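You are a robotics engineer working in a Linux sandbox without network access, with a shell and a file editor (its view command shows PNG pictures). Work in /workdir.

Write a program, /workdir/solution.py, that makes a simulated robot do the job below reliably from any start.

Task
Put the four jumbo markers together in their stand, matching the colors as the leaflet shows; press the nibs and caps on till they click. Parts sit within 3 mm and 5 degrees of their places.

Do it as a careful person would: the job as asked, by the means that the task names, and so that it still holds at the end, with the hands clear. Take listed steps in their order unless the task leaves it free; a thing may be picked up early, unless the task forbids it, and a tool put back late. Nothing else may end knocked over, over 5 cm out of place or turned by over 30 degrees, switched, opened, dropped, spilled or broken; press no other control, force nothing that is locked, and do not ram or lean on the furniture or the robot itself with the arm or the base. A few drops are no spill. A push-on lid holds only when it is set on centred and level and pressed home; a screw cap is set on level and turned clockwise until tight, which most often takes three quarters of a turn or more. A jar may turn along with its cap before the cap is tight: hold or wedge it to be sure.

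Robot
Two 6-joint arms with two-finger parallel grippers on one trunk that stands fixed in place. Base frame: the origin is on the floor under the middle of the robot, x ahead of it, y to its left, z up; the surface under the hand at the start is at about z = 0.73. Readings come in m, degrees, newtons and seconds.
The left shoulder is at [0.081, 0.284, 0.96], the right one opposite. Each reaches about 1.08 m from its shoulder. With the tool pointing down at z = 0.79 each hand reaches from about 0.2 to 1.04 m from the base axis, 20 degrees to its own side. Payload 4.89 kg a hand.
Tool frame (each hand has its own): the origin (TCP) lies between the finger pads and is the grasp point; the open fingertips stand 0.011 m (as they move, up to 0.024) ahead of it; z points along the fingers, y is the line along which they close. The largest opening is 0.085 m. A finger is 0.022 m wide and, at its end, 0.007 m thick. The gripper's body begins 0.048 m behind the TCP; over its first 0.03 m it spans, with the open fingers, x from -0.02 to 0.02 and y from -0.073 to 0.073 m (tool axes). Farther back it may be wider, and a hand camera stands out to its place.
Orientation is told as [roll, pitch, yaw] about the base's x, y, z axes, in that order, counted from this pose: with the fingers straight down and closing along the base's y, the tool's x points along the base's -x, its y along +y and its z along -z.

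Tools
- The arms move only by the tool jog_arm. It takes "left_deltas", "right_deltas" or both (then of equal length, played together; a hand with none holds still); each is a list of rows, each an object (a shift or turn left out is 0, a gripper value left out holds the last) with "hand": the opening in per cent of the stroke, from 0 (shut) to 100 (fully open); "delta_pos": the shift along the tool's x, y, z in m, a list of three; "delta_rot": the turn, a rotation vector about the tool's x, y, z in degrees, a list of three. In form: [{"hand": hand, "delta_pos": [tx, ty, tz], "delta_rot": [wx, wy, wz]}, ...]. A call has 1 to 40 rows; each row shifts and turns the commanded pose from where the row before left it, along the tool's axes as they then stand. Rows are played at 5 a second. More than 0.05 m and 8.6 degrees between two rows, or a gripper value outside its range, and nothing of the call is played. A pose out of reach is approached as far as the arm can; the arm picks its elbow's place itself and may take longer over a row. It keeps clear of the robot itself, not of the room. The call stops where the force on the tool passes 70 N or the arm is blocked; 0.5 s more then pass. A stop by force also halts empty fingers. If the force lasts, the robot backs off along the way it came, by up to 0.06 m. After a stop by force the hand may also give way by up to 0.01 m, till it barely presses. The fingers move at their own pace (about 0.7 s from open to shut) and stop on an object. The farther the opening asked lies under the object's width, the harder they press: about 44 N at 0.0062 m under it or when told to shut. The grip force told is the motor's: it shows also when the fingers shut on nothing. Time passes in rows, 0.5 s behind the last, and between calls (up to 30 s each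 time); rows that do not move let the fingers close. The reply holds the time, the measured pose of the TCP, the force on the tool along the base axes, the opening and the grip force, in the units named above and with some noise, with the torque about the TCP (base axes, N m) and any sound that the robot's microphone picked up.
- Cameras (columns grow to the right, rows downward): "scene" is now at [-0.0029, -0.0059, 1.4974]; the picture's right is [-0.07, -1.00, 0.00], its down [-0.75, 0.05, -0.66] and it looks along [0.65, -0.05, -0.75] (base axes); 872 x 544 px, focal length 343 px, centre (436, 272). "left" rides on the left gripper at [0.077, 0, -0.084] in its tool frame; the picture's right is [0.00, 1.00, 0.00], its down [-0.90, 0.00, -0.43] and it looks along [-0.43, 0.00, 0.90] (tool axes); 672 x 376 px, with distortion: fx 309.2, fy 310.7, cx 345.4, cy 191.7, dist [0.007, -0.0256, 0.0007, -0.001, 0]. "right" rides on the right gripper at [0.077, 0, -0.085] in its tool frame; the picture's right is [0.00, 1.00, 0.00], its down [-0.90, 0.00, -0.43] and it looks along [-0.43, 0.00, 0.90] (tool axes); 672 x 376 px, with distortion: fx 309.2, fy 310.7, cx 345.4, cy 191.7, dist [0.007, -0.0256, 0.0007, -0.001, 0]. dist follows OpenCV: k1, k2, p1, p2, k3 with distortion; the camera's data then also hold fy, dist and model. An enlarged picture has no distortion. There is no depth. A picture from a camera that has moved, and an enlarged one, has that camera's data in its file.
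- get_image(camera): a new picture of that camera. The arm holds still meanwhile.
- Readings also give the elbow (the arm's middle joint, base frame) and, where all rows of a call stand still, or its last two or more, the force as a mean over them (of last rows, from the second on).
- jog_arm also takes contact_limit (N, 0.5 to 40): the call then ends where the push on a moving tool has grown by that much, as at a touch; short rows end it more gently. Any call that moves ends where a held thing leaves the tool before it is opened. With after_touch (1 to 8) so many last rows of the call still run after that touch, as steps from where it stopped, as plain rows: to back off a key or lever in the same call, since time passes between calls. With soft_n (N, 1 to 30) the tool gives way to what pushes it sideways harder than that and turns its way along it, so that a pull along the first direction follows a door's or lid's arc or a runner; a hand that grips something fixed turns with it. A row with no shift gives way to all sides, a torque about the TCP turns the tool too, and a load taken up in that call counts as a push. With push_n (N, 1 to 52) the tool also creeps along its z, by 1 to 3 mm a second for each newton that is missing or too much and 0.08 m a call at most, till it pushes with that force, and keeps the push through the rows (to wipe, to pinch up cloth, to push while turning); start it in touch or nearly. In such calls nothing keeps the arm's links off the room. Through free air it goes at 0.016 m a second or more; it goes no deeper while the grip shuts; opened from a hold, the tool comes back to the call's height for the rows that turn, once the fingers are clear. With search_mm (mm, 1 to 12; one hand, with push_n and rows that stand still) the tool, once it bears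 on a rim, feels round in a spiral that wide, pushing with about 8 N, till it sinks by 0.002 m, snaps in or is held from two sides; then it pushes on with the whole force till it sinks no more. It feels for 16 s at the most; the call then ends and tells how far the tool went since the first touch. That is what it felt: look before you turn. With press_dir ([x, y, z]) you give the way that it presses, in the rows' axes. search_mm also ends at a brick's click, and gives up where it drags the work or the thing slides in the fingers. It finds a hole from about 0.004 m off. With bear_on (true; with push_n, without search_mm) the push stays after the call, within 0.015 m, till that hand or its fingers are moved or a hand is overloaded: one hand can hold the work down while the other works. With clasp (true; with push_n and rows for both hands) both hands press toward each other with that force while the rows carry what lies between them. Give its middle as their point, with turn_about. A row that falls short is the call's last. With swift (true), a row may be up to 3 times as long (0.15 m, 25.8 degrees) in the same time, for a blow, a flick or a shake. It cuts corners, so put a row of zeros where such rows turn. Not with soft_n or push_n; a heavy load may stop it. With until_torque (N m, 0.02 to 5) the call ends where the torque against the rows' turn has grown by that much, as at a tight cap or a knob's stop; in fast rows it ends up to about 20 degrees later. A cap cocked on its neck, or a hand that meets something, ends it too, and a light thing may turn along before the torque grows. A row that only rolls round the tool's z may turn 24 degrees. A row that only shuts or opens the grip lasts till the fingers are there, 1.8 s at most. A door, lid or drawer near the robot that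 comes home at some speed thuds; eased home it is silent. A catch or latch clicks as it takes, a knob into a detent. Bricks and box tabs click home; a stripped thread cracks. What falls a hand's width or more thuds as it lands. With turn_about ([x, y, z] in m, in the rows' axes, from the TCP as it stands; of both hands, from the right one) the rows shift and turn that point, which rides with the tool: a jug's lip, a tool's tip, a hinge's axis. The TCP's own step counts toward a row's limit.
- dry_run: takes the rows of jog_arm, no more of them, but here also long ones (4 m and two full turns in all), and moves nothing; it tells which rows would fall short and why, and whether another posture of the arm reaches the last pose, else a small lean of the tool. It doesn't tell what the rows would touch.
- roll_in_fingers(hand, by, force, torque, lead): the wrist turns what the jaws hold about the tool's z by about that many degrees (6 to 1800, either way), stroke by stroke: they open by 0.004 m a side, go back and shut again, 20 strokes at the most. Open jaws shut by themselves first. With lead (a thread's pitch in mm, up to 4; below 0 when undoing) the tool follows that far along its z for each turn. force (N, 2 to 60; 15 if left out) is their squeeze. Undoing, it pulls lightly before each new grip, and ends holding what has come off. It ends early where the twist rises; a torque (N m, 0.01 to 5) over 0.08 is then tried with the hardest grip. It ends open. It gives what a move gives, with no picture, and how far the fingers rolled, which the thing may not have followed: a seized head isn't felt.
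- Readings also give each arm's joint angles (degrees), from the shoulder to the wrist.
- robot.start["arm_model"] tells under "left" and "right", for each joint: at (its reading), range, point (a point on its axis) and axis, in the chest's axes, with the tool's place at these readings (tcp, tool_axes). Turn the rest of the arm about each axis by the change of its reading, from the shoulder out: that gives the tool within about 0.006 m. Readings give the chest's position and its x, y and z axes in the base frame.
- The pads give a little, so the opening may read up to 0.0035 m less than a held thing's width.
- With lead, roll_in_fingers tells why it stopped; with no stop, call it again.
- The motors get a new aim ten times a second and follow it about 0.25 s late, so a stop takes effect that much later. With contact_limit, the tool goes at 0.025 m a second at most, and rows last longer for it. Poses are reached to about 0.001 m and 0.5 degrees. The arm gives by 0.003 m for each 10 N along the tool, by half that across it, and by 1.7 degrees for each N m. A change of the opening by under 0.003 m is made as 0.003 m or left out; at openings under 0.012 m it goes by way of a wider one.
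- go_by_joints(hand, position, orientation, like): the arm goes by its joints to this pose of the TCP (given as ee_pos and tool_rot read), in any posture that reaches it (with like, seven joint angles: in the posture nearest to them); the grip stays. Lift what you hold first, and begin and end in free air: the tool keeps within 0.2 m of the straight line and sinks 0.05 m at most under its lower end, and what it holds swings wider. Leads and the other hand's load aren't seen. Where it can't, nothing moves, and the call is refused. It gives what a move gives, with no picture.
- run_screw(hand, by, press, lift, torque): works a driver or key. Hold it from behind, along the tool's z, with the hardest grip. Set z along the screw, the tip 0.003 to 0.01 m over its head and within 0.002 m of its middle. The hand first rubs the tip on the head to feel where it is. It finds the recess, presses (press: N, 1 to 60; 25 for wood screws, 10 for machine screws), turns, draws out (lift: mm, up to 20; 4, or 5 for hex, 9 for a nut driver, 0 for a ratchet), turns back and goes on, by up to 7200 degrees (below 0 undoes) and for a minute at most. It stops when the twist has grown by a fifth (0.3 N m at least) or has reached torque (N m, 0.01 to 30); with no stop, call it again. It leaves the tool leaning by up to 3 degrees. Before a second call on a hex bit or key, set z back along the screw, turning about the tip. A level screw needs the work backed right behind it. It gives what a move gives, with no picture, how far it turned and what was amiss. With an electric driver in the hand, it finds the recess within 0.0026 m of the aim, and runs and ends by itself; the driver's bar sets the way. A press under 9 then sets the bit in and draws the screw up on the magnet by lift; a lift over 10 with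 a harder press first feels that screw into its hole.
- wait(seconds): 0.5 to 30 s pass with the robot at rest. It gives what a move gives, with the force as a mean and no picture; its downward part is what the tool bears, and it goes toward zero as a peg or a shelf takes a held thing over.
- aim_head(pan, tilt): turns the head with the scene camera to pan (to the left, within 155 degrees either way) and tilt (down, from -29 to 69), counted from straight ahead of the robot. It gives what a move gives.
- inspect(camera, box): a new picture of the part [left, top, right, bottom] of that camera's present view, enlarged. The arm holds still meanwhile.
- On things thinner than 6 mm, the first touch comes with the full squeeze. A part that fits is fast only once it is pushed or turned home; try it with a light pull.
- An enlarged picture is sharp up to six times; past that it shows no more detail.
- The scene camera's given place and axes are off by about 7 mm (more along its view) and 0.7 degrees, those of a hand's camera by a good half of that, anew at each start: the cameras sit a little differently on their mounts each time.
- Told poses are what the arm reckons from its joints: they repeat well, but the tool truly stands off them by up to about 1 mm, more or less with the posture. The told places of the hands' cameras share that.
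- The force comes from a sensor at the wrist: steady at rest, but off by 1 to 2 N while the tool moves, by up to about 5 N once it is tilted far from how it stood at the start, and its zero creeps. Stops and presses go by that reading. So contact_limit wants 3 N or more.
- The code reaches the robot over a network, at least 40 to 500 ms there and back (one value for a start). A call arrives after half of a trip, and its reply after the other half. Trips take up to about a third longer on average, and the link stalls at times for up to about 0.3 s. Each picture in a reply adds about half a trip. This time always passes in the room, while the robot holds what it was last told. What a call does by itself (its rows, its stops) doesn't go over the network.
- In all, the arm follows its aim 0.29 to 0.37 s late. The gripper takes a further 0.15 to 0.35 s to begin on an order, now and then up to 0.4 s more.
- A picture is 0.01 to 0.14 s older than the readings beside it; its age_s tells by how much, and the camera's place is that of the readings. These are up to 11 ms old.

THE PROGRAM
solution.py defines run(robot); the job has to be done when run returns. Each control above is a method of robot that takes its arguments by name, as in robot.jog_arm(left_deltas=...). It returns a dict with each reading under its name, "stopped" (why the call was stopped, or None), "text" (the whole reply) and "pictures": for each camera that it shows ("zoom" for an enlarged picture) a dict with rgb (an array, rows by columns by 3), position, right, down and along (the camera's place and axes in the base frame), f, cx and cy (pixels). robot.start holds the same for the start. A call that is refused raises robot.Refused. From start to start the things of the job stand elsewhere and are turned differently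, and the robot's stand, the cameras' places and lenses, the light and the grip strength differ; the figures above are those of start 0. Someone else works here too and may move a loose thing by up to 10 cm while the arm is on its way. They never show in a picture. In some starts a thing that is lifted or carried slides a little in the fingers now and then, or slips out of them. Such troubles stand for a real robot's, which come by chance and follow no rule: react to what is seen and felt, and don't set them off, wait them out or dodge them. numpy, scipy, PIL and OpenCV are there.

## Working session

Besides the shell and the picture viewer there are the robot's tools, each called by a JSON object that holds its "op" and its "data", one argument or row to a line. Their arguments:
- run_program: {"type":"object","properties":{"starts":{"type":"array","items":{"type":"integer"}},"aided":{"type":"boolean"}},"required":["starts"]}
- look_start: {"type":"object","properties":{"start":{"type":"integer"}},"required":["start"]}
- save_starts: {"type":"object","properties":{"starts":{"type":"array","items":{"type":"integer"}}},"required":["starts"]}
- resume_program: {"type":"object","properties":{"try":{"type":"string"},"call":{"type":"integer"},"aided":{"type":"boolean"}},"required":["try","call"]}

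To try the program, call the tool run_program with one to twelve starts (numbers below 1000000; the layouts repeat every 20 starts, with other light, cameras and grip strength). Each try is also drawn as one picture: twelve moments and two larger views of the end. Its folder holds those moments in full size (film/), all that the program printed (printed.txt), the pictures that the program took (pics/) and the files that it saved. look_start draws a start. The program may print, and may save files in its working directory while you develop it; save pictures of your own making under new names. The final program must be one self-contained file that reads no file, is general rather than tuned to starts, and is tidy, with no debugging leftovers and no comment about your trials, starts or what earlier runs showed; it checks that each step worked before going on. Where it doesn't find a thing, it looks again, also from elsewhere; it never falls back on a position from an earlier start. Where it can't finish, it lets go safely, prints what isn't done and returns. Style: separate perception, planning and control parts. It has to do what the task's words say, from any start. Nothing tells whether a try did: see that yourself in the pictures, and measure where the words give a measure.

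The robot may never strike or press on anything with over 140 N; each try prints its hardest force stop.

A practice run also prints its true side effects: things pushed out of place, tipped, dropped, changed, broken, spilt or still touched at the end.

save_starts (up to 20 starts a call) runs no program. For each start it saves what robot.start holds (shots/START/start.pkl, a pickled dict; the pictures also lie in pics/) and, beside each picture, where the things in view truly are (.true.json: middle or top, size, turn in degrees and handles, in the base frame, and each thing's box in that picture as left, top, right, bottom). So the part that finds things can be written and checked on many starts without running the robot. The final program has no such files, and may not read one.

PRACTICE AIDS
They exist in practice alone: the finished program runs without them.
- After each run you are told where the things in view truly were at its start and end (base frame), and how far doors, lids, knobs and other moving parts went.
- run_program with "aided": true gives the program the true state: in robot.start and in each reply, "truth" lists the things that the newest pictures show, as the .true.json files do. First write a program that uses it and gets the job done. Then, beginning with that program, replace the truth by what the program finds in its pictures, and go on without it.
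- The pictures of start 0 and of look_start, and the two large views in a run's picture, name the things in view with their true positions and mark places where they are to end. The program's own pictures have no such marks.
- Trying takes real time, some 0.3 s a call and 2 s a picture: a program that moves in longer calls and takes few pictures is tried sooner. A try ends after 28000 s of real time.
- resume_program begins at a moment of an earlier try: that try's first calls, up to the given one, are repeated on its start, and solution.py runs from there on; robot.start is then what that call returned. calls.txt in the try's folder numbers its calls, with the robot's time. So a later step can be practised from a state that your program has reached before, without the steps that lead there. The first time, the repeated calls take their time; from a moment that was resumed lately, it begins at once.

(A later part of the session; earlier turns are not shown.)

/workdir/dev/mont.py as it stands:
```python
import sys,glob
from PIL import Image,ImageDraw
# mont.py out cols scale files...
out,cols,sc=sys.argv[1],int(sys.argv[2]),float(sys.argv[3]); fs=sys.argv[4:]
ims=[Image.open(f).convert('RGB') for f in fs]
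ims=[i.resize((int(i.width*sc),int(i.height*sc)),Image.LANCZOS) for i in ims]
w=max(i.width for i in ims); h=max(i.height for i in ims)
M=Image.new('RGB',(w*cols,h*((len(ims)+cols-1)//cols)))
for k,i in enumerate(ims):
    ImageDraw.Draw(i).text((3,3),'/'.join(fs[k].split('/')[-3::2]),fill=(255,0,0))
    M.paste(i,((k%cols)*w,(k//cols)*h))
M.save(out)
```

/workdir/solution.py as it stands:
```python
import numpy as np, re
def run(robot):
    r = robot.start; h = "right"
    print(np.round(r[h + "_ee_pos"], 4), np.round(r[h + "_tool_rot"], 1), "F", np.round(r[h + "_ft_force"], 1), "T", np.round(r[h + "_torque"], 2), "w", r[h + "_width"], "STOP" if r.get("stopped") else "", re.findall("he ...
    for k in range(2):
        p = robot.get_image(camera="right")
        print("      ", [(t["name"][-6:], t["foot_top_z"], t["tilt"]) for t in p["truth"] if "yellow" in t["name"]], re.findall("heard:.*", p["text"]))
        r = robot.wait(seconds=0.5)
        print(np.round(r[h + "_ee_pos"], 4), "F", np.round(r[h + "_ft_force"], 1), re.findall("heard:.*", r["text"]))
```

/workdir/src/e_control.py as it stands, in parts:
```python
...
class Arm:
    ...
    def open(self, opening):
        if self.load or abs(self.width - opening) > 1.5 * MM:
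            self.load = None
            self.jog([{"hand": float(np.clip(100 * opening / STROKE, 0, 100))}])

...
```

```bash
cd /workdir; cat src/d_plan.py
```

```text
# ======================================================================================
# Planning
# ======================================================================================

STROKE, TIP = 0.085, 0.011  # the widest opening, and half the width of a finger
TOOL_DOWN = np.diag([-1.0, 1.0, -1.0])
TRAVEL_ROOM, GRASP_ROOM = 12 * MM, 1.2 * MM
PLAYS = (14 * MM, 9 * MM, 5.5 * MM)  # how much wider than a part the fingers open, the roomiest first
ROLLS, DRAGS = np.arange(0.004, 0.033, 0.004), np.geomspace(0.025, 0.33, 8)  # how far a part may be nudged


class Board:
    """The board with its stand and racks, the clutter around it, and the parts last seen on it."""

    def __init__(self, frame, slots, heights):
        self.slots = slots
        self.place(frame)
        free = heights[..., None] <= np.arange(0, WALL + CELL, CELL)
        free[-1, :, 0] = False
        self.room = (ndimage.distance_transform_edt(free) - 0.5) * CELL
        self.covered = ndimage.binary_erosion(heights > 0, iterations=3, border_value=1)
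        self.done = dict.fromkeys(COLOURS, 0)  # how many parts each marker has
        self.loose = {}  # (name, colour): Sighting

    def place(self, frame):
        self.frame, self.yaw = frame, azimuth(frame.axes[:, 0])
        self.markers = {colour: Pose(frame.to_world([0, y, 0]), UP) for colour, y in self.slots.items()}

    def level(self, height):
        return self.frame.origin[2] + height

    def floor(self, point, margin):
        """The level of what lies under this point, with everything grown by the margin."""
        x, y, _ = self.frame.to_local(point)
        return next(box[4] for box in (STAND, *RACKS, MAT, TABLE)
                    if max(box[0] - x, x - box[1], box[2] - y, y - box[3]) < margin)

    def nearest_hole(self, point):
        """The bottom of the rack's hole that is nearest to this point."""
        holes = self.frame.to_world([(RACK_X, y, MAT_LEVEL) for y in ROW])
        return holes[np.linalg.norm(holes - point, axis=1).argmin()]

    def in_rack(self, pose):
        return pose.axis[2] > 0.95 and np.linalg.norm(pose.foot - self.nearest_hole(pose.foot)) < 0.01

    def has_room(self, kind, pose):
        """Whether a part could be here without cutting through the stand, a rack or a marker."""
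        spine = pose.at(np.linspace(kind.radius, kind.length - kind.radius, 12)[:, None])
        return self.in_rack(pose) or Obstacles(self, self.loose).clearance(spine, np.zeros(12)) > 0

    def cells(self, points):
        return np.clip((self.frame.to_local(points) - (*MAP_LOW, TABLE_LEVEL)) / CELL, 0, np.array(self.room.shape) - 1)

    def is_cluttered(self, point):
        row, column, _ = np.round(self.cells(point)).astype(int)
        return self.covered[row, column] or self.frame.to_local(point)[0] < MAP_LOW[0] - 0.07

    def still_loose(self, colour):
        return STEPS[self.done[colour]:]

    def marker_solids(self, without=()):
        return [(marker_pieces(self.done[colour]), pose) for colour, pose in self.markers.items()
                if colour not in without]

    def forget_around(self, point):
        self.loose = {key: part for key, part in self.loose.items() if np.linalg.norm(part.pose.foot - point) > 0.1}

    def neighbours(self, part):
        """The other parts that lie close beside this one, the nearest first."""
        def spine(sighting):
            return sighting.pose.at(np.linspace(0, KINDS[sighting.name].length, 8)[:, None])
        gaps = {key: np.linalg.norm(spine(other)[:, None] - spine(part), axis=2).min()
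                for key, other in self.loose.items() if other is not part and not self.in_rack(other.pose)}
        return [key for key in sorted(gaps, key=gaps.get) if gaps[key] < 0.05]

    def hands_for(self, point):
        """The hands that may work at this point, the nearer first."""
        y = self.frame.to_local(point)[1]
        return sorted((hand for hand, side in HANDS.items() if side * y > -0.12), key=lambda hand: -HANDS[hand] * y)


class Obstacles:
    """Everything on the table as boxes, cylinders and the clutter map, but for the things left out.

    The map is coarse: unless `strict`, it holds for the hand's body but not for the fingertips.
    """

    def __init__(self, board, without=(), strict=False):
        self.board, self.strict = board, strict
        grown = np.array([-1, 1, -1, 1, 0]) * MM
        boxes = np.array([TABLE] + [grown + box for box in (MAT, STAND, *STOPS, *RACKS)])
        self.low = np.column_stack([boxes[:, [0, 2]], np.full(len(boxes), -1.0)])
        self.high = boxes[:, [1, 3, 4]]
        peg = [(True, [(0, PEG_RADIUS / MM), (PEG_HEIGHT / MM, PEG_RADIUS / MM)])]
        solids = [(peg, Pose(board.frame.to_world([PEG_X, y, MAT_LEVEL]), UP)) for y in ROW]
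        solids += [(KINDS[part.name].pieces, part.pose) for key, part in board.loose.items() if key not in without]
        solids += board.marker_solids(without)
        rods = [(pose.at((c[0][0] + c[-1][0]) / 2 * MM), pose.axis, (c[-1][0] - c[0][0]) / 2 * MM,
                 (max(r for _, r in c) + 1) * MM) for pieces, pose in solids for _, c in pieces]
        self.middles, self.axes, self.halves, self.radii = map(np.array, zip(*rods))

    def clearance(self, centres, radii):
        """The least gap between these spheres and anything else."""
        local = self.board.frame.to_local(centres)[:, None]
        out = np.maximum(self.low - local, local - self.high)
        boxes = np.linalg.norm(np.maximum(out, 0), axis=2) + np.minimum(out.max(axis=2), 0)
        along = centres @ self.axes.T - (self.middles * self.axes).sum(axis=1)
        squares = (centres ** 2).sum(axis=1)[:, None] - 2 * centres @ self.middles.T + (self.middles ** 2).sum(axis=1)
        across = np.sqrt(np.maximum(squares - along ** 2, 0)) - self.radii
        along = np.abs(along) - self.halves
        rods = np.hypot(np.maximum(across, 0), np.maximum(along, 0)) + np.minimum(np.maximum(across, along), 0)
        clutter = ndimage.map_coordinates(self.board.room, self.board.cells(centres).T, order=1, mode="nearest")
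        clutter[radii < 0.008] += 0 if self.strict else 2 * CELL
        return (np.min([boxes.min(axis=1), rods.min(axis=1), clutter], axis=0) - radii).min()


def tool_axes(yaw, tilt=0.0, roll=0.0):
    """Fingers down, then tilted (above 0 the camera's side goes down) and turned about the vertical."""
    return turn("ZYX", [yaw, -tilt, roll]) @ TOOL_DOWN


def tool_angles(axes):
    return Rotation.from_matrix(axes @ TOOL_DOWN).as_euler("ZYX", degrees=True) * (1, -1, 1)


def tip_reach(opening):
    """How far the fingertips stand ahead of the TCP: they swing forward as they close."""
    return np.sqrt(0.0575 ** 2 - (opening / 2 - 0.0057) ** 2) - 0.033


def finger_points(opening):
    """Points on the surface of each finger, in the tool's frame."""
    outline = [(0, 0), (0, 3.7), (0, 7.5), (5, 0), (5, 11), (10, 0), (10, 13.5), (16, 0), (16, 14), (23, 0),
               (23, 15), (30, 0), (30, 15.5), (37, 0), (37, 17)]  # mm back from the tip and out from the pad
    return np.array([[(x, side * (opening / 2 + out * MM), tip_reach(opening) - back * MM)
                      for x in np.linspace(-TIP, TIP, 4) for back, out in outline] for side in (1, -1)])


def hand_spheres(opening, load=None):
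    """The gripper, and the (kind, pose) that it holds, as rows of x, y, z, radius in the tool's frame."""
    tip, inner = tip_reach(opening), opening / 2
    spheres = [(*point, 0) for point in finger_points(opening).reshape(-1, 3)]
    spheres += [(x, side * (inner + 0.018), tip - back, 0.015) for side in (1, -1)
                for x in (-0.007, 0.007) for back in (0.05, 0.062)]
    spheres += [(0, side * 0.045, z, 0.022) for side in (1, -1) for z in (-0.06, -0.08)]
    spheres += [(0, 0, z, 0.044) for z in (-0.09, -0.115, -0.14, -0.17, -0.2)]
    spheres += [(0.083, 0, -0.096, 0.024), (0.055, 0, -0.115, 0.022)]  # the camera and its bracket
    spheres += [(-0.04, 0, z, 0.032) for z in (-0.097, -0.123)]
    if load:
        kind, pose = load
        spheres += [(*pose.at(h), kind.radius) for h in np.linspace(0.5 * kind.radius, kind.length - kind.radius, 6)]
    return np.array(spheres, float)


def arm_posture(hand, tool):
    """The yaw that the arm's joints add up to, and its links as spheres; None where it can't get there."""
    side, pointing = HANDS[hand], tool.axes[:, 2]
    base, wrist = np.array([0.06, 0.42 * side, 0.96]), tool.origin - 0.242 * pointing
    radius = np.linalg.norm((wrist - base)[:2])
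    if radius < 0.17:
        return None
    yaw = azimuth(wrist - base) + side * np.degrees(np.arcsin(0.134 / radius))
    outward = side * heading(yaw + 90)
    link = unit(np.cross(pointing, heading(yaw + 90)))
    knuckle = wrist - 0.1 * link
    forearm = knuckle + 0.134 * outward
    span = np.linalg.norm(forearm - base)
    twist = np.degrees(np.arctan2(-link @ tool.axes[:, 1], -link @ tool.axes[:, 0]))
    if not 0.14 < span < 0.805 or abs(twist) > 172 or (forearm - base) @ heading(yaw) < 0.04:
        return None
    along = (span ** 2 + 0.425 ** 2 - 0.392 ** 2) / (2 * span)
    way = (forearm - base) / span
    elbow = base + along * way + np.sqrt(0.425 ** 2 - along ** 2) * np.cross(way, heading(yaw + 90))
    centres = [wrist, wrist - 0.025 * pointing, knuckle, (knuckle + forearm) / 2, *np.linspace(forearm, elbow, 6)]
    return yaw + twist, np.column_stack([centres, np.full(len(centres), 0.066)])


def clearance(hand, tool, spheres, obstacles):
    """The least gap between the arm with its hand and anything else; far below 0 if out of reach."""
    posture = arm_posture(hand, tool)
    if posture is None:
        return -1.0
    centres = np.concatenate([tool.to_world(spheres[:, :3]), posture[1][:, :3]])
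    return obstacles.clearance(centres, np.concatenate([spheres[:, 3], posture[1][:, 3]]))


def line(hand, start, goal, step, swing):
    """Frames from just after start to goal; a wide turn goes the way round that the wrist allows."""
    first, last = (np.array([*tool.origin, *tool_angles(tool.axes)]) for tool in (start, goal))
    change, postures = last - first, [arm_posture(hand, tool) for tool in (start, goal)]
    joints = postures[1][0] - postures[0][0] if all(postures) and abs(wrap(change[3])) > 10 else 0.0
    change[3] = joints + wrap(change[3] - joints)
    count = int(np.ceil(max(np.linalg.norm(change[:3]) / step, np.linalg.norm(change[3:]) / swing, 1)))
    return [Frame(x[:3], tool_axes(*x[3:])) for x in np.linspace(first, first + change, count + 1)[1:]]


def is_clear(hand, start, corners, spheres, obstacles):
    """Whether the way through these corners keeps its distance, as far as its two ends allow."""
    tight = [clearance(hand, tool, spheres, obstacles) for tool in (start, corners[-1])]
    for a, b in zip([start] + corners, corners):
        for tool in line(hand, a, b, 0.015, 6):
            allowed = [gap + 0.15 * np.linalg.norm(tool.origin - end.origin)
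                       for gap, end in zip(tight, (start, corners[-1]))]
            if clearance(hand, tool, spheres, obstacles) < min(TRAVEL_ROOM, *allowed) - MM:
                return False
    return tight[1] > 0


def routes(hand, start, goal, spheres, obstacles):
    """Free ways from start to goal as lists of corners: straight, or up, across and down."""
    def over(tool, z, upright):
        return Frame(np.array([*tool.origin[:2], z]), tool_axes(tool_angles(tool.axes)[0]) if upright else tool.axes)

    high, ways = max(start.origin[2], goal.origin[2]), [[goal]]
    for rise, upright in itertools.product((0, 0.03, 0.06, 0.1, 0.15, 0.22), (False, True)):
        corners = [over(tool, high + rise, upright) for tool in (start, goal) if high + rise - tool.origin[2] > 0.005]
        ways += [corners + [goal]] if corners and (rise or not upright) else []
    return (way for way in ways if is_clear(hand, start, way, spheres, obstacles))


@dataclass
class Grasp:
    """A way to take a part, told relative to the part so that it can follow a better measurement."""
    kind: Kind
    width: float  # of the part between the pads
    play: float  # how much wider the fingers open
    height: float  # of the point on the part's axis that the pads take
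    depth: float  # how far below that point they reach
    yaw: float  # from the part's own azimuth; for a standing part, from the base's x
    tilt: float = 0.0
    roll: float = 0.0
    aside: float = 0.0  # level, across the line along which the fingers close

    @property
    def opening(self):
        return self.width + self.play

    def tool(self, pose):
        standing = abs(pose.axis[2]) > 0.9
        yaw = self.yaw + (0 if standing else azimuth(pose.axis))
        lowest = np.array([TIP * np.clip(self.tilt / 20, -1, 1), 0, tip_reach(self.width)])
        axes, beside = tool_axes(yaw, self.tilt, self.roll), np.array([self.aside, 0, self.depth])
        return Frame(pose.at(self.height) - axes @ (lowest + beside @ tool_axes(0, self.tilt)), axes)

    def ready(self, pose):
        """Where the hand waits above the part."""
        above = max(pose.foot[2], pose.at(self.kind.length)[2]) - pose.at(self.height)[2]
        return self.tool(pose).shifted(UP * max(0.045, above + 0.03))

    def held(self, pose, tool):
        """The part's pose in the tool's frame, once the pads have centred it."""
        pose = pose.moved_by(tool.inverse())
        axis = unit(pose.axis * ((0, 1, 0) if abs(pose.axis[1]) > 0.7 else (1, 0, 1)))
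        return Pose(pose.at(self.height) * (1, 0, 1) - self.height * axis, axis)

    def is_free(self, hand, pose, obstacles):
        tool, spheres = self.tool(pose), hand_spheres(self.opening)
        return all(clearance(hand, tool.shifted(UP * rise), spheres, obstacles) > GRASP_ROOM
                   for rise in (0, 0.005, 0.012, 0.02, 0.03, 0.045))


def direct_grasps(kind, pose, board):
    """Grasps from which the part can be set upright on its marker, the best first."""
    width, lean = 2 * kind.radius, angle_between(pose.axis, UP)
    if pose.axis[2] > 0.9:
        return [Grasp(kind, width, play, max(kind.grip, 0.014), 0.01, board.yaw + yaw)
                for play in PLAYS for yaw in (0, 30, -30, 60, -60, 90, -90)]
    return [Grasp(kind, width, play, kind.grip, kind.radius - 2 * MM, yaw, hold - lean)
            for play in PLAYS for yaw in (0, 6, -6) for hold in (45, 55, 35, 62) if abs(hold - lean) < 60]


def other_grasps(kind, pose, board):
    """Grasps that only serve to lay the part down where there is more room, the best first."""
    width, depth = 2 * kind.radius, kind.radius - 2 * MM
    if abs(pose.axis[2]) > 0.9:
        return [Grasp(kind, width, play, kind.length / 2, 0.008, board.yaw + yaw, tilt)
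                for play in PLAYS for tilt in (-55, 35) for yaw in range(-120, 121, 30)]
    spots = [(width, np.interp(share, (0, 1), kind.widest)) for share in (0.5, 0.25, 0.75, 0, 1)]
    spots += [(2 * NECK_RADIUS, NECK[0] + 0.012)] if kind is KINDS["nib"] else []
    sides = [Grasp(kind, across, play, height, depth - abs(roll) / 57 * (across + play + 0.012) / 2, yaw, tilt, roll)
             for rolls in ((0,), (7, -7), (13, -13)) for across, height in spots for play in PLAYS
             for tilt in (0, -25, 25, -45) for roll in rolls for yaw in (0, 180)]
    ends = [Grasp(kind, kind.length, play, kind.length / 2, depth, yaw, tilt, aside=aside * MM)
            for tilt in (0, -12, 12, -25, 25, -45) for play in PLAYS for yaw in (90, -90)
            for aside in np.array([0, 4, -4]) + np.clip(0.45 * tilt, -9, 9)
            if kind.length + play < STROKE]
    return [grasp for grasp in sides + ends if grasp.depth > MM]


def tool_for(held, goal, yaw):
    """The tool frame that brings a part held so (in the tool's frame) to the goal pose."""
    in_hand = np.degrees(np.arctan2(-held.axis[0], -held.axis[2]))
    wanted = np.degrees(np.arctan2(goal.axis @ heading(yaw), goal.axis[2]))
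    axes = tool_axes(yaw, wrap(in_hand - wanted) if abs(held.axis[1]) < 0.7 else 0)
    axes = Rotation.align_vectors([goal.axis], [axes @ held.axis])[0].as_matrix() @ axes
    return Frame(goal.foot - axes @ held.foot, axes)


def seating_yaws(hand, kind, held, colour, board):
    """The yaws with which a part held so can be brought down on its marker."""
    obstacles, spheres = Obstacles(board, [colour]), hand_spheres(2 * kind.radius + PLAYS[0])
    for yaw in board.yaw - HANDS[hand] * np.array([0, 20, -20, 40, -40, 60]):
        tool = tool_for(held, Pose(board.markers[colour].at(kind.seat), UP), yaw)
        if all(clearance(hand, tool.shifted(UP * rise), spheres, obstacles) > 3 * MM for rise in (0, 0.04, 0.1)):
            yield yaw


def lay_downs(hand, grasp, held, board):
    """Tool frames that lay a held part on a free spot of the mat, where it can be taken anew."""
    kind, obstacles, spheres = grasp.kind, Obstacles(board), hand_spheres(grasp.opening)
    for y, way in itertools.product((0.22, 0.15, 0.29, 0.08, 0.0), (0, -45, 45, -90, 90)):
        axis = heading(board.yaw + way)
        middle = board.frame.to_world([-0.125, y * HANDS[hand], MAT_LEVEL + kind.radius])
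        pose = Pose(middle - axis * kind.length / 2, axis)
        spine = pose.at(np.linspace(0, kind.length, 8)[:, None]) + 0.012 * UP
        if obstacles.clearance(spine, np.zeros(8)) < kind.radius + 0.011:
            continue
        if not direct_grasps(kind, pose, board)[0].is_free(hand, pose, obstacles):
            continue
        for rise, yaw in itertools.product((0, 3 * MM, 6 * MM), (0, 180)):
            tool = tool_for(held, pose, azimuth(axis) + yaw).shifted(UP * rise)
            if angle_between(tool.axes[:, 2], -UP) < 62 and clearance(hand, tool, spheres, obstacles) > 0:
                yield tool
                break


def pick_plans(part, board, strict=True):
    """(hand, grasp, whether it leads straight to the marker) for a loose part, the best first."""
    kind, obstacles = KINDS[part.name], Obstacles(board, [(part.name, part.colour)], strict)
    for grasps in (direct_grasps, other_grasps):
        for hand, grasp in itertools.product(board.hands_for(part.pose.at(kind.grip)), grasps(kind, part.pose, board)):
            if grasp.is_free(hand, part.pose, obstacles):
                held = grasp.held(part.pose, grasp.tool(part.pose))
                direct = grasps is direct_grasps
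                onward = (seating_yaws(hand, kind, held, part.colour, board) if direct
                          else lay_downs(hand, grasp, held, board))
                if next(onward, None) is not None:
                    yield hand, grasp, direct


@dataclass
class Nudge:
    """Moving a lying part with the fingertips bearing on its top: rolling it aside, or dragging it along."""
    kind: Kind
    side: float  # where the tips overhang it and it rolls to: 1 is to the left of its axis, -1 to the right
    aside: float = 0.0
    along: float = 0.0

    @property
    def opening(self):
        return max(np.ptp(self.kind.widest) - 0.035, 0)

    def way(self, pose):
        return self.side * heading(azimuth(pose.axis) + 90)

    def result(self, pose):
        return Pose(pose.foot + self.aside * self.way(pose) + self.along * heading(azimuth(pose.axis)), pose.axis)

    def strokes(self, pose, yaw):
        """(tool, shift) for each stroke. A rolling part goes half as far as the tips, and makes room for them."""
        way, axes, gone = self.way(pose), tool_axes(azimuth(pose.axis) + yaw), 0.0
        top = pose.at(np.mean(self.kind.widest)) + (self.kind.radius + tip_reach(self.opening)) * UP
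        while gone < self.aside + MM:
            behind = min(self.kind.radius + gone, 2 * TIP) - 1.5 * MM
            tool = Frame(top + (gone + TIP - behind) * way, axes)
            advance = min(behind - 1.5 * MM, self.aside + 2 * MM - gone)
            yield tool, self.result(pose).foot - pose.foot if self.along else 2 * advance * way
            gone += advance


def nudge_plans(part, board, asides=ROLLS, alongs=DRAGS):
    """(hand, nudge, yaw) that bring a lying part to where it can be taken: rolls first, then drags."""
    kind, pose, key = KINDS[part.name], part.pose, (part.name, part.colour)
    heights, left = np.linspace(*kind.widest, 9)[:, None], heading(azimuth(pose.axis) + 90)
    strict, obstacles = Obstacles(board, [key], strict=True), Obstacles(board, [key])

    def openness(side):
        return strict.clearance(pose.at(heights) + 0.01 * (side * left + UP), np.zeros(9))

    def is_unhindered(nudge):
        spine = nudge.result(pose).at(heights)
        same_floor = board.floor(spine[4], -5 * MM) == board.floor(pose.at(heights[4]), 0)
        return same_floor and obstacles.clearance(spine, np.zeros(9)) > kind.radius - 3 * MM

    def has_room(hand, nudge, yaw):
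        tools = (tool.shifted(share * shift) for tool, shift in nudge.strokes(pose, yaw)
                 for share in np.linspace(0, 1, 9))
        return all(clearance(hand, tool, hand_spheres(nudge.opening), obstacles) > -2 * MM for tool in tools)

    def frees_it(nudge):
        moved = Sighting(*key, nudge.result(pose), 0)
        return any(pick_plans(moved, board)) or nudge.along and any(nudge_plans(moved, board, ROLLS[1::2], ()))

    sides = sorted((1, -1), key=lambda side: -openness(side))
    rolls = [[Nudge(kind, side, aside=aside) for aside in asides] for side in sides]
    drags = [[Nudge(kind, 0, along=sign * along) for along in alongs] for sign in (1, -1)]
    nudges = [nudge for series in rolls + drags for nudge in itertools.takewhile(is_unhindered, series)]
    for nudge in sorted(nudges, key=lambda nudge: abs(nudge.along)) if abs(pose.axis[2]) < 0.1 else ():
        variants = [replace(nudge, side=side) for side in (0, 0.5, -0.5, sides[0])] if nudge.along else [nudge]
        ways = [way for way in itertools.product(board.hands_for(pose.foot), variants, (90, -90)) if has_room(*way)]
        if ways and frees_it(nudge):
            yield from ways


def press_yaws(hand, point, opening, colour, board):
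    """The yaws with which the fingertips can bear down on this point of a marker."""
    obstacles, spheres = Obstacles(board, [colour]), hand_spheres(opening)
    for yaw in board.yaw - HANDS[hand] * np.array([0, 30, -30, 60, 90]):
        tool = Frame(point + UP * tip_reach(opening), tool_axes(yaw))
        if all(clearance(hand, tool.shifted(UP * rise), spheres, obstacles) > 3 * MM for rise in (-0.008, 0.04)):
            yield yaw


def sight_line(towards, elevation):
    return heading(towards) * np.cos(np.radians(elevation)) + UP * np.sin(np.radians(elevation))


def is_framed(points, half_width):
    """Whether a hand's camera has these points (in its frame) in a wide enough view, clear of the open fingers."""
    right, down = (points[:, :2] / np.maximum(points[:, 2:], 0.01)).T
    centred = abs(right.mean()) < min(0.6, 1 - half_width) and 0.56 * half_width - 0.58 < down.mean() < 0.25
    return centred and np.all((np.abs(down) < 0.55) & ((down < 0.12) | (np.abs(right) < 0.27)))


def viewpoints(hand, now, mount, points, ways, distance, width, obstacles):
    """Tool frames from which the hand's camera sees so wide a patch around the points, from one of these directions."""
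    spheres, yaw, middle = hand_spheres(STROKE), tool_angles(now.axes)[0], points.mean(axis=0)
    for way in ways:
        if obstacles.clearance(middle + way * np.linspace(0.004, distance, 40)[:, None], np.zeros(40)) < 4 * MM:
            continue
        options, eye = [], middle + distance * way
        for angles in itertools.product(obstacles.board.yaw + np.arange(-120, 121, 15), range(-45, 46, 15)):
            axes = tool_axes(*angles)
            camera = Frame(eye, axes @ mount.axes)
            if is_framed(camera.to_local(points), width / distance / 2):
                squint = 1 + way @ camera.axes[:, 2]
                effort = abs(angles[0] - yaw) + 0.5 * abs(angles[0]) + abs(angles[1]) + 60 * squint
                options.append((effort, Frame(eye - axes @ mount.origin, axes)))
        for _, tool in sorted(options, key=lambda option: option[0])[:12]:
            if clearance(hand, tool, spheres, obstacles) > TRAVEL_ROOM:
                yield tool
```

```bash
cd /workdir; P=runs/025_start413/pics; python dev/mont.py /tmp/m.png 4 0.5 $P/{326,329,332,335,338,341,347,350,355,358,362,367,370,375,382,385,390,399,402,407}_zoom.png
```

```text
(no output)
```

View /tmp/m.png

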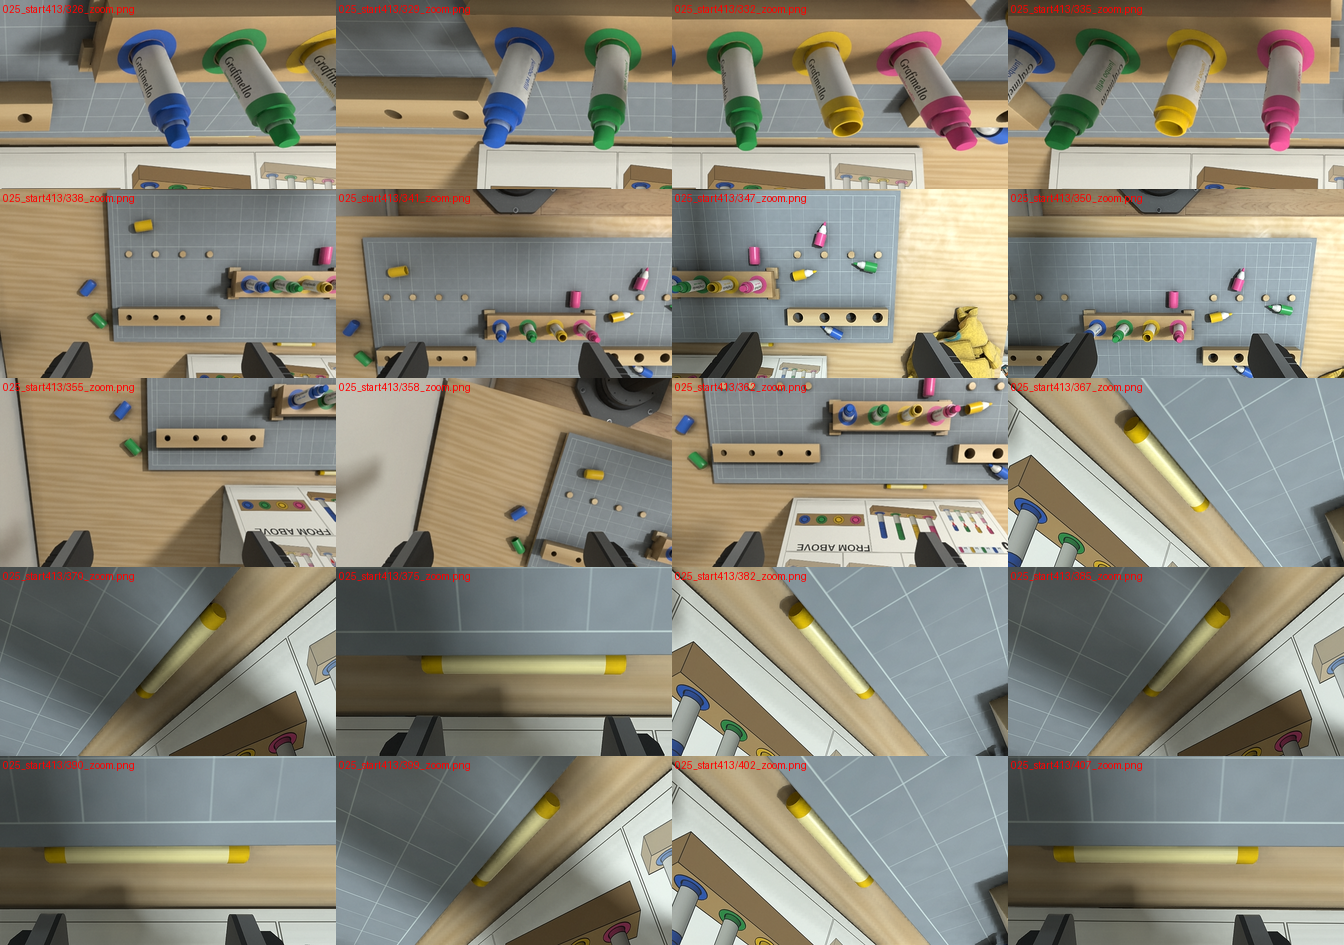

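```bash
cd /workdir; P=runs/025_start413/pics; python dev/mont.py /tmp/m.png 5 0.4 $P/{424,441,471,488,503,520,536,563,580,597,613,630,657,673,690,706,723,749,766,782,799,815,829,832,836}_zoom.png; cat dev/z_debug.py | head -120
```

```text
# ---------------- dev wrapper (not part of the final program)
import time as _time, pickle as _pickle, traceback as _tb
np.set_printoptions(precision=1, suppress=True, linewidth=200)
_D = dict(job=None, n=0, calls=0, truth={}, views={}, depth=0, tag='')
def _log(*a):
    t = _D['job'].link.readings['t'] if _D['job'] else 0
    with open('log.txt', 'a') as f: print(f"{t:6.1f} #{_D['calls']:<4}", *a, file=f)
_NAMES = dict(barrel='jumbo barrel', core='ink core', nib='jumbo nib', cap='jumbo cap')
def _true(name, colour):
    return _D['truth'].get(f'{colour} {_NAMES[name]}')
def _err(name, colour, pose):
    t = _true(name, colour)
    return '' if t is None or t['call'] < _D['calls'] - 1 else f"err {(pose.at(KINDS[name].length / 2) - t['centre']) * 1000} tilt {t['tilt']}"
def _b(p): return _D['job'].board.frame.to_local(p) * 1000
def _ps(pose): return f"{_b(pose.foot)} az {azimuth(pose.axis):.0f} lean {angle_between(pose.axis, UP):.1f}"
def _wrap(owner, name, after=None, before=None):
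    old = getattr(owner, name) if owner else globals()[name]
    def new(*a, **k):
        if before: before(*a, **k)
        r = old(*a, **k)
        if after: after(r, *a, **k)
        return r
    setattr(owner, name, new) if owner else globals().__setitem__(name, new)
def _called(r, link, control, **k):
    _D['calls'] += 1
    t = r.get('truth')
    if t is not None and r.get('pictures'):
        for x in (t['things'] if isinstance(t, dict) else t): _D['truth'][x['name']] = dict(x, call=_D['calls'])
    extra = [l[:150] for l in r['text'].split('\n') if not l.startswith(('left', 'right', 'chest', 'head', 't:', 'truth'))]
    if control == 'dry_run':
        if 'short' in r['text']: _log('  dry', r['text'][:200])
    elif control == 'jog_arm':
        h = 'left' if 'left_deltas' in k else 'right'
        if _D['depth'] or r['stopped'] or extra:
            a = _D['job'].arms[h]
            _log('   ', h[0], _b(a.tool.origin) if _D['job'].board else '', tool_angles(a.tool.axes), 'F', a.force, 'w %.1f' % (a.width * 1000), [x[:6] for x in k if 'deltas' not in x], (r['stopped'] or '')[:70].replace('the force on the tool changed', 'touch'), [e for e in extra if not e.startswith('stopped')])
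_wrap(Link, 'call', _called)
def _looked(v, arm, target, width):
    v.n = _D['calls']; _D['views'][v.n] = dict(camera=(v.camera.origin, v.camera.axes), tool=(arm.tool.origin, arm.tool.axes), width=arm.width, hand=arm.hand)
_wrap(Arm, 'look', _looked)
def _draw(tag, views, models):
    for v in views:
        im = np.clip(v.rgb, 0, 255) / 255; im = (im ** 0.7 * 255).astype(np.uint8).copy()
        im[cv2.morphologyEx(v.hidden.astype(np.uint8), cv2.MORPH_GRADIENT, np.ones((2, 2))) > 0] = (255, 128, 0)
        for pieces, pose in models:
            p, n = colour_edges(v, pieces, pose)
            for u in v.project(p)[::2]: cv2.circle(im, tuple(np.round(u * 16).astype(int)), 10, (255, 255, 255), -1, cv2.LINE_AA, 4)
        cv2.putText(im, f'{v.n} {tag}', (5, 20), 0, 0.6, (255, 255, 0), 2)
        cv2.imwrite(f'o_{v.n:04d}_{tag.split()[0]}.jpg', im[..., ::-1], [1, 85])
def _deep(d):
    def f(*a, **k): _D['depth'] += d
    return f
for _n in ('feed', 'ease'):
    _wrap(Arm, _n, _deep(-1), lambda arm, *a, _n=_n: (_log('  ' + _n, *[np.round(x, 4) for x in a]), _deep(1)()))
_wrap(Job, '__init__', lambda r, job, robot: _D.update(job=job))
_wrap(Job, 'find_board', lambda r, job: _log('board', job.board.frame.origin * 1000, job.board.yaw))
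_wrap(None, 'calibrate', lambda r, s, *a: _log('cal', [len(o) for _, _, o in s], r[0].origin * 1000, r[1].origin * 1000, 'res %.2f' % (r[2] * 1000)))
def _noted(seen, job, view):
    _log(' seen', view.n, '; '.join(f"{c[0]}{n[:2]} {p.share:.2f}" for (n, c), p in seen.items()))
    for (n, c), p in seen.items():
        t = _true(n, c)
        if t and np.linalg.norm(p.pose.at(KINDS[n].length / 2) - t['centre']) > 0.005: _log('   !! wrong', n, c, _ps(p.pose), _err(n, c, p.pose))
    _draw('seen', [view], [(KINDS[n].pieces, p.pose) for (n, c), p in seen.items()])
_wrap(Job, 'note_parts', _noted)
def _oriented(p, views, parts, board):
    k = KINDS[p.name]
    hol = [(v.n, e, np.round(np.array(hollowness(v, p.colour, q), float), 2).item()) for v in views for e, q in (('foot', p.pose), ('head', p.pose.flipped(k.length))) if angle_between(v.camera.origin - q.foot, -q.axis) < 75] if p.name == 'cap' else ''
    _log(' orient', p.colour, p.name, _ps(p.pose), '%.2f' % p.share, _err(p.name, p.colour, p.pose), hol); _draw('orient', views, [(k.pieces, p.pose)])
    _D.setdefault('orient', []).append(([v.n for v in views], p.name, p.colour, p.pose.foot, p.pose.axis))
_wrap(None, 'orient', _oriented)
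def _refined(p, views, part, board, level=0):
    if len(views) == 1 and part.share:
        _log(' refine', views[0].n, _ps(p.pose), 'moved', (p.pose.at(KINDS[p.name].grip) - part.pose.at(KINDS[p.name].grip)) * 1000, '%.2f' % p.share, _err(p.name, p.colour, p.pose)); _draw('ready', views, [(KINDS[p.name].pieces, p.pose)])
_wrap(None, 'refine', _refined)
_wrap(Job, 'pick', lambda r, job, p, g: _log(' picked w %.1f g %.0f' % (job.arm.width * 1000, job.arm.reading('grasp_force'))), lambda job, p, g: _log(' pick', job.arm.hand, f'w {g.width*1000:.0f} play {g.play*1000:.0f} h {g.height*1000:.0f} yaw {g.yaw:.0f} tilt {g.tilt:.0f} roll {g.roll}'))
def _inhand(r, view, tool, colour, kind, held):
    name = [n for n in KINDS if KINDS[n] is kind][0]; w = r[0].moved_by(tool); o = held.moved_by(tool)
    _log(' held', view.n, 'foot change', (w.foot - o.foot) * 1000, 'axis', np.degrees(w.axis - o.axis), '%.2f' % r[1], _err(name, colour, w)); _draw('held', [view], [(kind.pieces, w)])
_wrap(None, 'pose_in_hand', _inhand)
def _marked(r, views, colour, step, exp):
    m = KINDS[STEPS[step]].mouth
    _log(' target', views[-1].n, _b(r[0].at(m)), 'change', (r[0].at(m) - exp.at(m)) * 1000, 'lean', np.degrees(r[0].axis[:2]), '%.2f' % r[1]); _draw('target', views, [(marker_pieces(step), r[0])])
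_wrap(None, 'marker_pose', _marked)
def _seated(r, views, colour, name, exp):
    k = KINDS[name]; t = _true(name, colour)
    _log(' seating', views[0].n, _b(r[0].foot), 'lean', np.degrees(r[0].axis[:2]), 'proud', None if r[1] is None else round(r[1] * 1000, 2), 'true', t and (round((t['centre'][2] - k.length / 2 - k.seat - 0.777) * 1000, 1), t['tilt']))
    _draw('seating', views, [(marker_pieces(STEPS.index(name) + 1), Pose(r[0].at(r[1] or 0), r[0].axis))])
_wrap(None, 'seating', _seated)
_wrap(Job, 'assemble', None, lambda job, n, c, a: (_D.update(depth=0), _log('==', c, n, a)))
_wrap(Job, 'lay_down', lambda r, job: _log(' laid down'))
_wrap(Job, 'press_home', None, lambda job, *a: _log(' top press'))
_wrap(Setback, '__init__', None, lambda s, *a: _log('noway' if isinstance(s, NoWay) else 'SETBACK', *a[:not isinstance(s, NoWay)]))
_wrap(Arm, 'touch_point', lambda r, arm, rest, level: _log(' rim', (r - arm.load.held.moved_by(arm.tool).foot) * 1000, 'foot', _b(arm.load.held.moved_by(arm.tool).foot)))
_run = run
def run(robot):
    t0 = _time.process_time()
    try: _run(robot)
    except Exception: _log('CRASH', _tb.format_exc()); print('CRASH', _tb.format_exc()[-300:])
    finally:
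        _log('end cpu %.0f' % (_time.process_time() - t0))
        j = _D['job']
        _pickle.dump(dict(views=_D['views'], orient=_D.get('orient'), board=j.board and (j.board.frame.origin, j.board.frame.axes, j.board.slots)), open('dbg.pkl', 'wb'))
_wrap(Job, 'make_room', None, lambda job, p: _log(' make_room', job.board.neighbours(p)))
_wrap(Job, 'nudge', lambda r, job, p: (_deep(-1)(), _log(' rolled', r)), lambda job, p: (_deep(1)(), _log(' roll_out', _ps(p.pose))))
```

View /tmp/m.png

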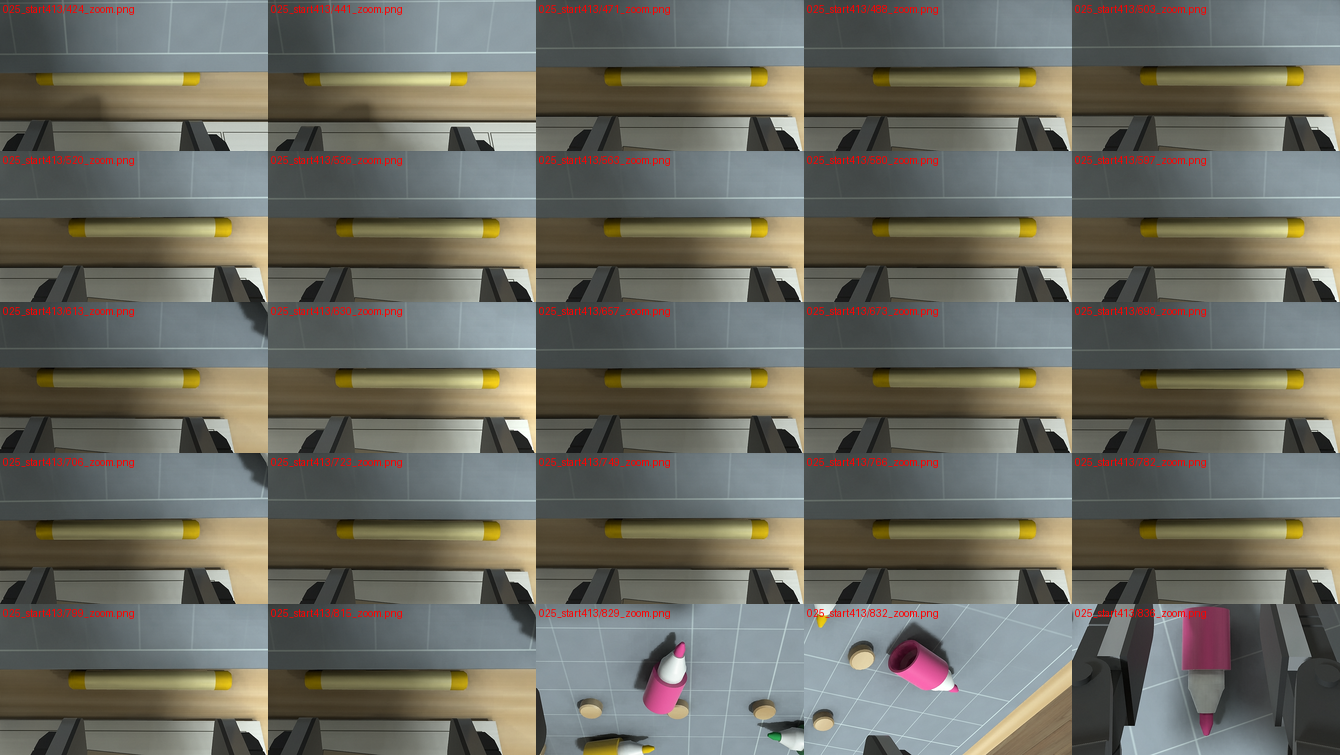

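```bash
cd /workdir; cat dev/mk.sh dev/lg.sh; sed -n 400,500p runs/025_start413/calls.txt | awk '{printf "%s:%s:%s ", $1, $2, substr($4,1,3)}'; cat > dev/zz_resume.py <<'EOF'


# ---------------- dev: take over a half-done job
_DONE = dict(pink=2, yellow=1, green=2, blue=2)
_find = Job.find_board
def _find_board(self):
    _find(self)
    for c, n in _DONE.items():
        self.board.done[c] = n
        self.home |= {(s, c) for s in STEPS[:n]}
Job.find_board = _find_board
_assemble = Job.assemble
def _asm(self, name, colour, attempt):
    if name == "core" and attempt < 2: _assemble(self, name, colour, attempt)
    else: raise KeyboardInterrupt
Job.assemble = _asm
_run2 = run
def run(robot):
    try: _run2(robot)
    except KeyboardInterrupt: pass
EOF
```

```text
#!/bin/bash
# mk.sh [extra files]: solution.py = src + extras
cd /workdir && cat src/*.py "$@" > solution.py && python -c "import ast;ast.parse(open('solution.py').read())" && wc -l solution.py
#!/bin/bash
# lg.sh try from to : compact log between sim times
awk -v a=${2:-0} -v b=${3:-99999} '$1>=a && $1<=b' /workdir/runs/$1/log.txt | grep -v "seen \|!! wrong" | grep -v "^ *[0-9.]* #[0-9]* *[lr] \[\|  ease\|  feed" | tr -s ' ' | cut -c1-${4:-170}
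400:719.7:jog 401:722.7:jog 402:723.0:dry 403:725.9:jog 404:727.7:jog 405:728.0:ins 406:728.3:dry 407:730.5:jog 408:730.8:ins 409:731.2:dry 410:734.0:jog 411:734.3:ins 412:735.8:dry 413:738.9:jog 414:739.1:ins 415:739.7:dry 416:745.4:jog 417:745.7:ins 418:751.8:dry 419:753.5:jog 420:758.3:jog 421:758.5:ins 422:760.6:jog 423:762.2:jog 424:763.8:jog 425:765.5:jog 426:767.5:jog 427:767.8:dry 428:772.5:jog 429:774.3:jog 430:774.6:ins 431:775.0:dry 432:780.8:jog 433:781.1:ins 434:787.0:dry 435:788.7:jog 436:791.7:jog 437:792.0:ins 438:794.1:jog 439:795.9:jog 440:797.9:jog 441:798.1:dry 442:802.9:jog 443:804.5:jog 444:804.8:ins 445:805.2:dry 446:811.2:jog 447:811.5:ins 448:817.4:dry 449:819.1:jog 450:822.1:jog 451:822.3:ins 452:824.5:jog 453:826.0:jog 454:827.6:jog 455:829.2:jog 456:831.1:jog 457:831.5:dry 458:836.2:jog 459:838.0:jog 460:838.3:ins 461:838.7:dry 462:844.5:jog 463:844.8:ins 464:850.9:dry 465:852.6:jog 466:855.6:jog 467:855.9:ins 468:858.0:jog 469:859.6:jog 470:861.2:jog 471:862.9:jog 472:864.9:jog 473:865.2:dry 474:870.0:jog 475:871.7:jog 476:872.0:ins 477:872.5:dry 478:878.3:jog 479:878.6:ins 480:884.4:dry 481:886.1:jog 482:889.1:jog 483:889.4:ins 484:891.5:jog 485:893.0:jog 486:894.6:jog 487:896.4:jog 488:898.3:jog 489:901.3:jog 490:901.6:dry 491:904.4:jog 492:906.1:jog 493:906.4:ins 494:906.8:dry 495:909.0:jog 496:909.3:ins 497:909.8:dry 498:912.4:jog 499:912.7:ins 500:914.1:dry 
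```

```bash
cd /workdir; sed -i 's/attempt < 2: _assemble/attempt < 1: _assemble/' dev/zz_resume.py; dev/mk.sh dev/z_debug.py dev/zz_resume.py
```

```text
1896 solution.py
```

{"op": "resume_program", "data": {
  "try": "025_start413",
  "call": 447,
  "aided": true
}}

```text
start 413: the program crashed; ended at 812 s after 0 calls; force stops 0; side effects: none; picture: runs/039_start413/film.png
truly, at the start (base frame, m): pink jumbo barrel middle [0.685, 0.278, 0.789], turned -90.0 degrees; pink ink core middle [0.685, -0.324, 0.791], turned -90.0 degrees; yellow jumbo barrel middle [0.685, 0.166, 0.789], turned -90.0 degrees; yellow ink core middle [0.685, -0.156, 0.791], turned -90.0 degrees; green jumbo barrel middle [0.685, 0.334, 0.789], turned -90.0 degrees; green ink core middle [0.685, -0.268, 0.791], turned -90.0 degrees; blue jumbo barrel middle [0.685, 0.222, 0.789], turned -90.0 degrees; blue ink core middle [0.685, -0.212, 0.791], turned -90.0 degrees; pink jumbo nib middle [0.514, 0.216, 0.757], turned 162.0 degrees; pink jumbo cap middle [0.558, 0.077, 0.757], turned 2.0 degrees; yellow jumbo nib middle [0.592, 0.182, 0.757], turned 101.0 degrees; yellow jumbo cap middle [0.498, -0.292, 0.757], turned -68.0 degrees; green jumbo nib middle [0.575, 0.306, 0.757], turned -100.0 degrees; green jumbo cap middle [0.702, -0.397, 0.74], turned -48.0 degrees; blue jumbo nib middle [0.717, 0.237, 0.757], turned -117.0 degrees; blue jumbo cap middle [0.627, -0.416, 0.74], turned 138.0 degrees
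truly, at the end (base frame, m): pink jumbo barrel middle [0.615, 0.09, 0.794], turned -90.0 degrees; pink ink core middle [0.615, 0.091, 0.804], turned -90.0 degrees; yellow jumbo barrel middle [0.614, 0.033, 0.794], turned -90.0 degrees; yellow ink core middle [0.761, 0.16, 0.735], turned -1.0 degrees; green jumbo barrel middle [0.614, -0.022, 0.794], turned -89.0 degrees; green ink core middle [0.615, -0.022, 0.804], turned -89.0 degrees; blue jumbo barrel middle [0.614, -0.078, 0.794], turned -91.0 degrees; blue ink core middle [0.614, -0.078, 0.804], turned -118.0 degrees; pink jumbo nib middle [0.514, 0.218, 0.757], turned 73.0 degrees; pink jumbo cap middle [0.558, 0.08, 0.757], turned 91.0 degrees; yellow jumbo nib middle [0.594, 0.182, 0.757], turned 14.0 degrees; yellow jumbo cap middle [0.5, -0.292, 0.757], turned 9.0 degrees; green jumbo nib middle [0.577, 0.306, 0.757], turned -13.0 degrees; green jumbo cap middle [0.702, -0.397, 0.74], turned -48.0 degrees; blue jumbo nib middle [0.719, 0.236, 0.757], turned -29.0 degrees; blue jumbo cap middle [0.627, -0.416, 0.74], turned 138.0 degrees
CRASH .py", line 1365, in __init__
    self.arms = {hand: Arm(self.link, hand) for hand in HANDS}
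                       ~~~^^^^^^^^^^^^^^^^^
  File "solution.py", line 1199, in __init__
    self.lens = link.robot.start["pictures"][hand]
                ~~~~~~~~~~~~~~~~~~~~~~~~~~~~^^^^^^
KeyError: 'left'

Traceback (most recent call last):
  File "solution.py", line 1895, in run
    try: _run2(robot)
         ~~~~~^^^^^^^
  File "solution.py", line 1874, in run
    _pickle.dump(dict(views=_D['views'], orient=_D.get('orient'), board=j.board and (j.board.frame.origin, j.board.frame.axes, j.board.slots)), open('dbg.pkl', 'wb'))
                                                                        ^^^^^^^
AttributeError: 'NoneType' object has no attribute 'board'
```

```bash
cd /workdir; d=$(ls -d runs/*_start413 | tail -1); echo $d; grep -v "seen \|!! wrong" $d/log.txt | tr -s ' ' | cut -c1-190 | head -60
```

```text
runs/039_start413
 0.0 #0 CRASH Traceback (most recent call last):
 File "solution.py", line 1869, in run
 try: _run(robot)
 ~~~~^^^^^^^
 File "solution.py", line 1762, in run
 job = Job(robot)
 File "solution.py", line 1792, in new
 r = old(*a, **k)
 File "solution.py", line 1365, in __init__
 self.arms = {hand: Arm(self.link, hand) for hand in HANDS}
 ~~~^^^^^^^^^^^^^^^^^
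 File "solution.py", line 1199, in __init__
 self.lens = link.robot.start["pictures"][hand]
 ~~~~~~~~~~~~~~~~~~~~~~~~~~~~^^^^^^
KeyError: 'left'

 0.0 #0 end cpu 0
```

```bash
cd /workdir; python - <<'EOF'
s=open('dev/zz_resume.py').read()
s=s.replace("""def run(robot):
    try:""","""def run(robot):
    pics = {c: robot.get_image(camera=c)["pictures"][c] for c in ("left", "right", "scene")}
    robot.start.update(robot.wait(seconds=0.5)); robot.start["pictures"] = pics
    try:""")
open('dev/zz_resume.py','w').write(s)
EOF
dev/mk.sh dev/z_debug.py dev/zz_resume.py
```

```text
1898 solution.py
```

{"op": "resume_program", "data": {
  "try": "025_start413",
  "call": 447,
  "aided": true
}}

```text
start 413: the program ran to its end; ended at 1146 s after 174 calls; force stops 0; side effects: none; picture: runs/040_start413/film.png
truly, at the start (base frame, m): pink jumbo barrel middle [0.685, 0.278, 0.789], turned -90.0 degrees; pink ink core middle [0.685, -0.324, 0.791], turned -90.0 degrees; yellow jumbo barrel middle [0.685, 0.166, 0.789], turned -90.0 degrees; yellow ink core middle [0.685, -0.156, 0.791], turned -90.0 degrees; green jumbo barrel middle [0.685, 0.334, 0.789], turned -90.0 degrees; green ink core middle [0.685, -0.268, 0.791], turned -90.0 degrees; blue jumbo barrel middle [0.685, 0.222, 0.789], turned -90.0 degrees; blue ink core middle [0.685, -0.212, 0.791], turned -90.0 degrees; pink jumbo nib middle [0.514, 0.216, 0.757], turned 162.0 degrees; pink jumbo cap middle [0.558, 0.077, 0.757], turned 2.0 degrees; yellow jumbo nib middle [0.592, 0.182, 0.757], turned 101.0 degrees; yellow jumbo cap middle [0.498, -0.292, 0.757], turned -68.0 degrees; green jumbo nib middle [0.575, 0.306, 0.757], turned -100.0 degrees; green jumbo cap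 middle [0.702, -0.397, 0.74], turned -48.0 degrees; blue jumbo nib middle [0.717, 0.237, 0.757], turned -117.0 degrees; blue jumbo cap middle [0.627, -0.416, 0.74], turned 138.0 degrees
truly, at the end (base frame, m): pink jumbo barrel middle [0.615, 0.09, 0.794], turned -90.0 degrees; pink ink core middle [0.615, 0.091, 0.804], turned -90.0 degrees; yellow jumbo barrel middle [0.614, 0.034, 0.794], turned -89.0 degrees; yellow ink core middle [0.615, 0.033, 0.804], turned 98.0 degrees; green jumbo barrel middle [0.614, -0.022, 0.794], turned -89.0 degrees; green ink core middle [0.615, -0.022, 0.804], turned -89.0 degrees; blue jumbo barrel middle [0.614, -0.078, 0.794], turned -91.0 degrees; blue ink core middle [0.614, -0.078, 0.804], turned -118.0 degrees; pink jumbo nib middle [0.514, 0.218, 0.757], turned 73.0 degrees; pink jumbo cap middle [0.558, 0.08, 0.757], turned 91.0 degrees; yellow jumbo nib middle [0.594, 0.182, 0.757], turned 14.0 degrees; yellow jumbo cap middle [0.5, -0.292, 0.757], turned 9.0 degrees; green jumbo nib middle [0.577, 0.306, 0.757], turned -13.0 degrees; green jumbo cap middle [0.702, -0.397, 0.74], turned -48.0 degrees; blue jumbo nib middle [0.719, 0.236, 0.757], turned -29.0 degrees; blue jumbo cap middle [0.627, -0.416, 0.74], turned 138.0 degrees
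```

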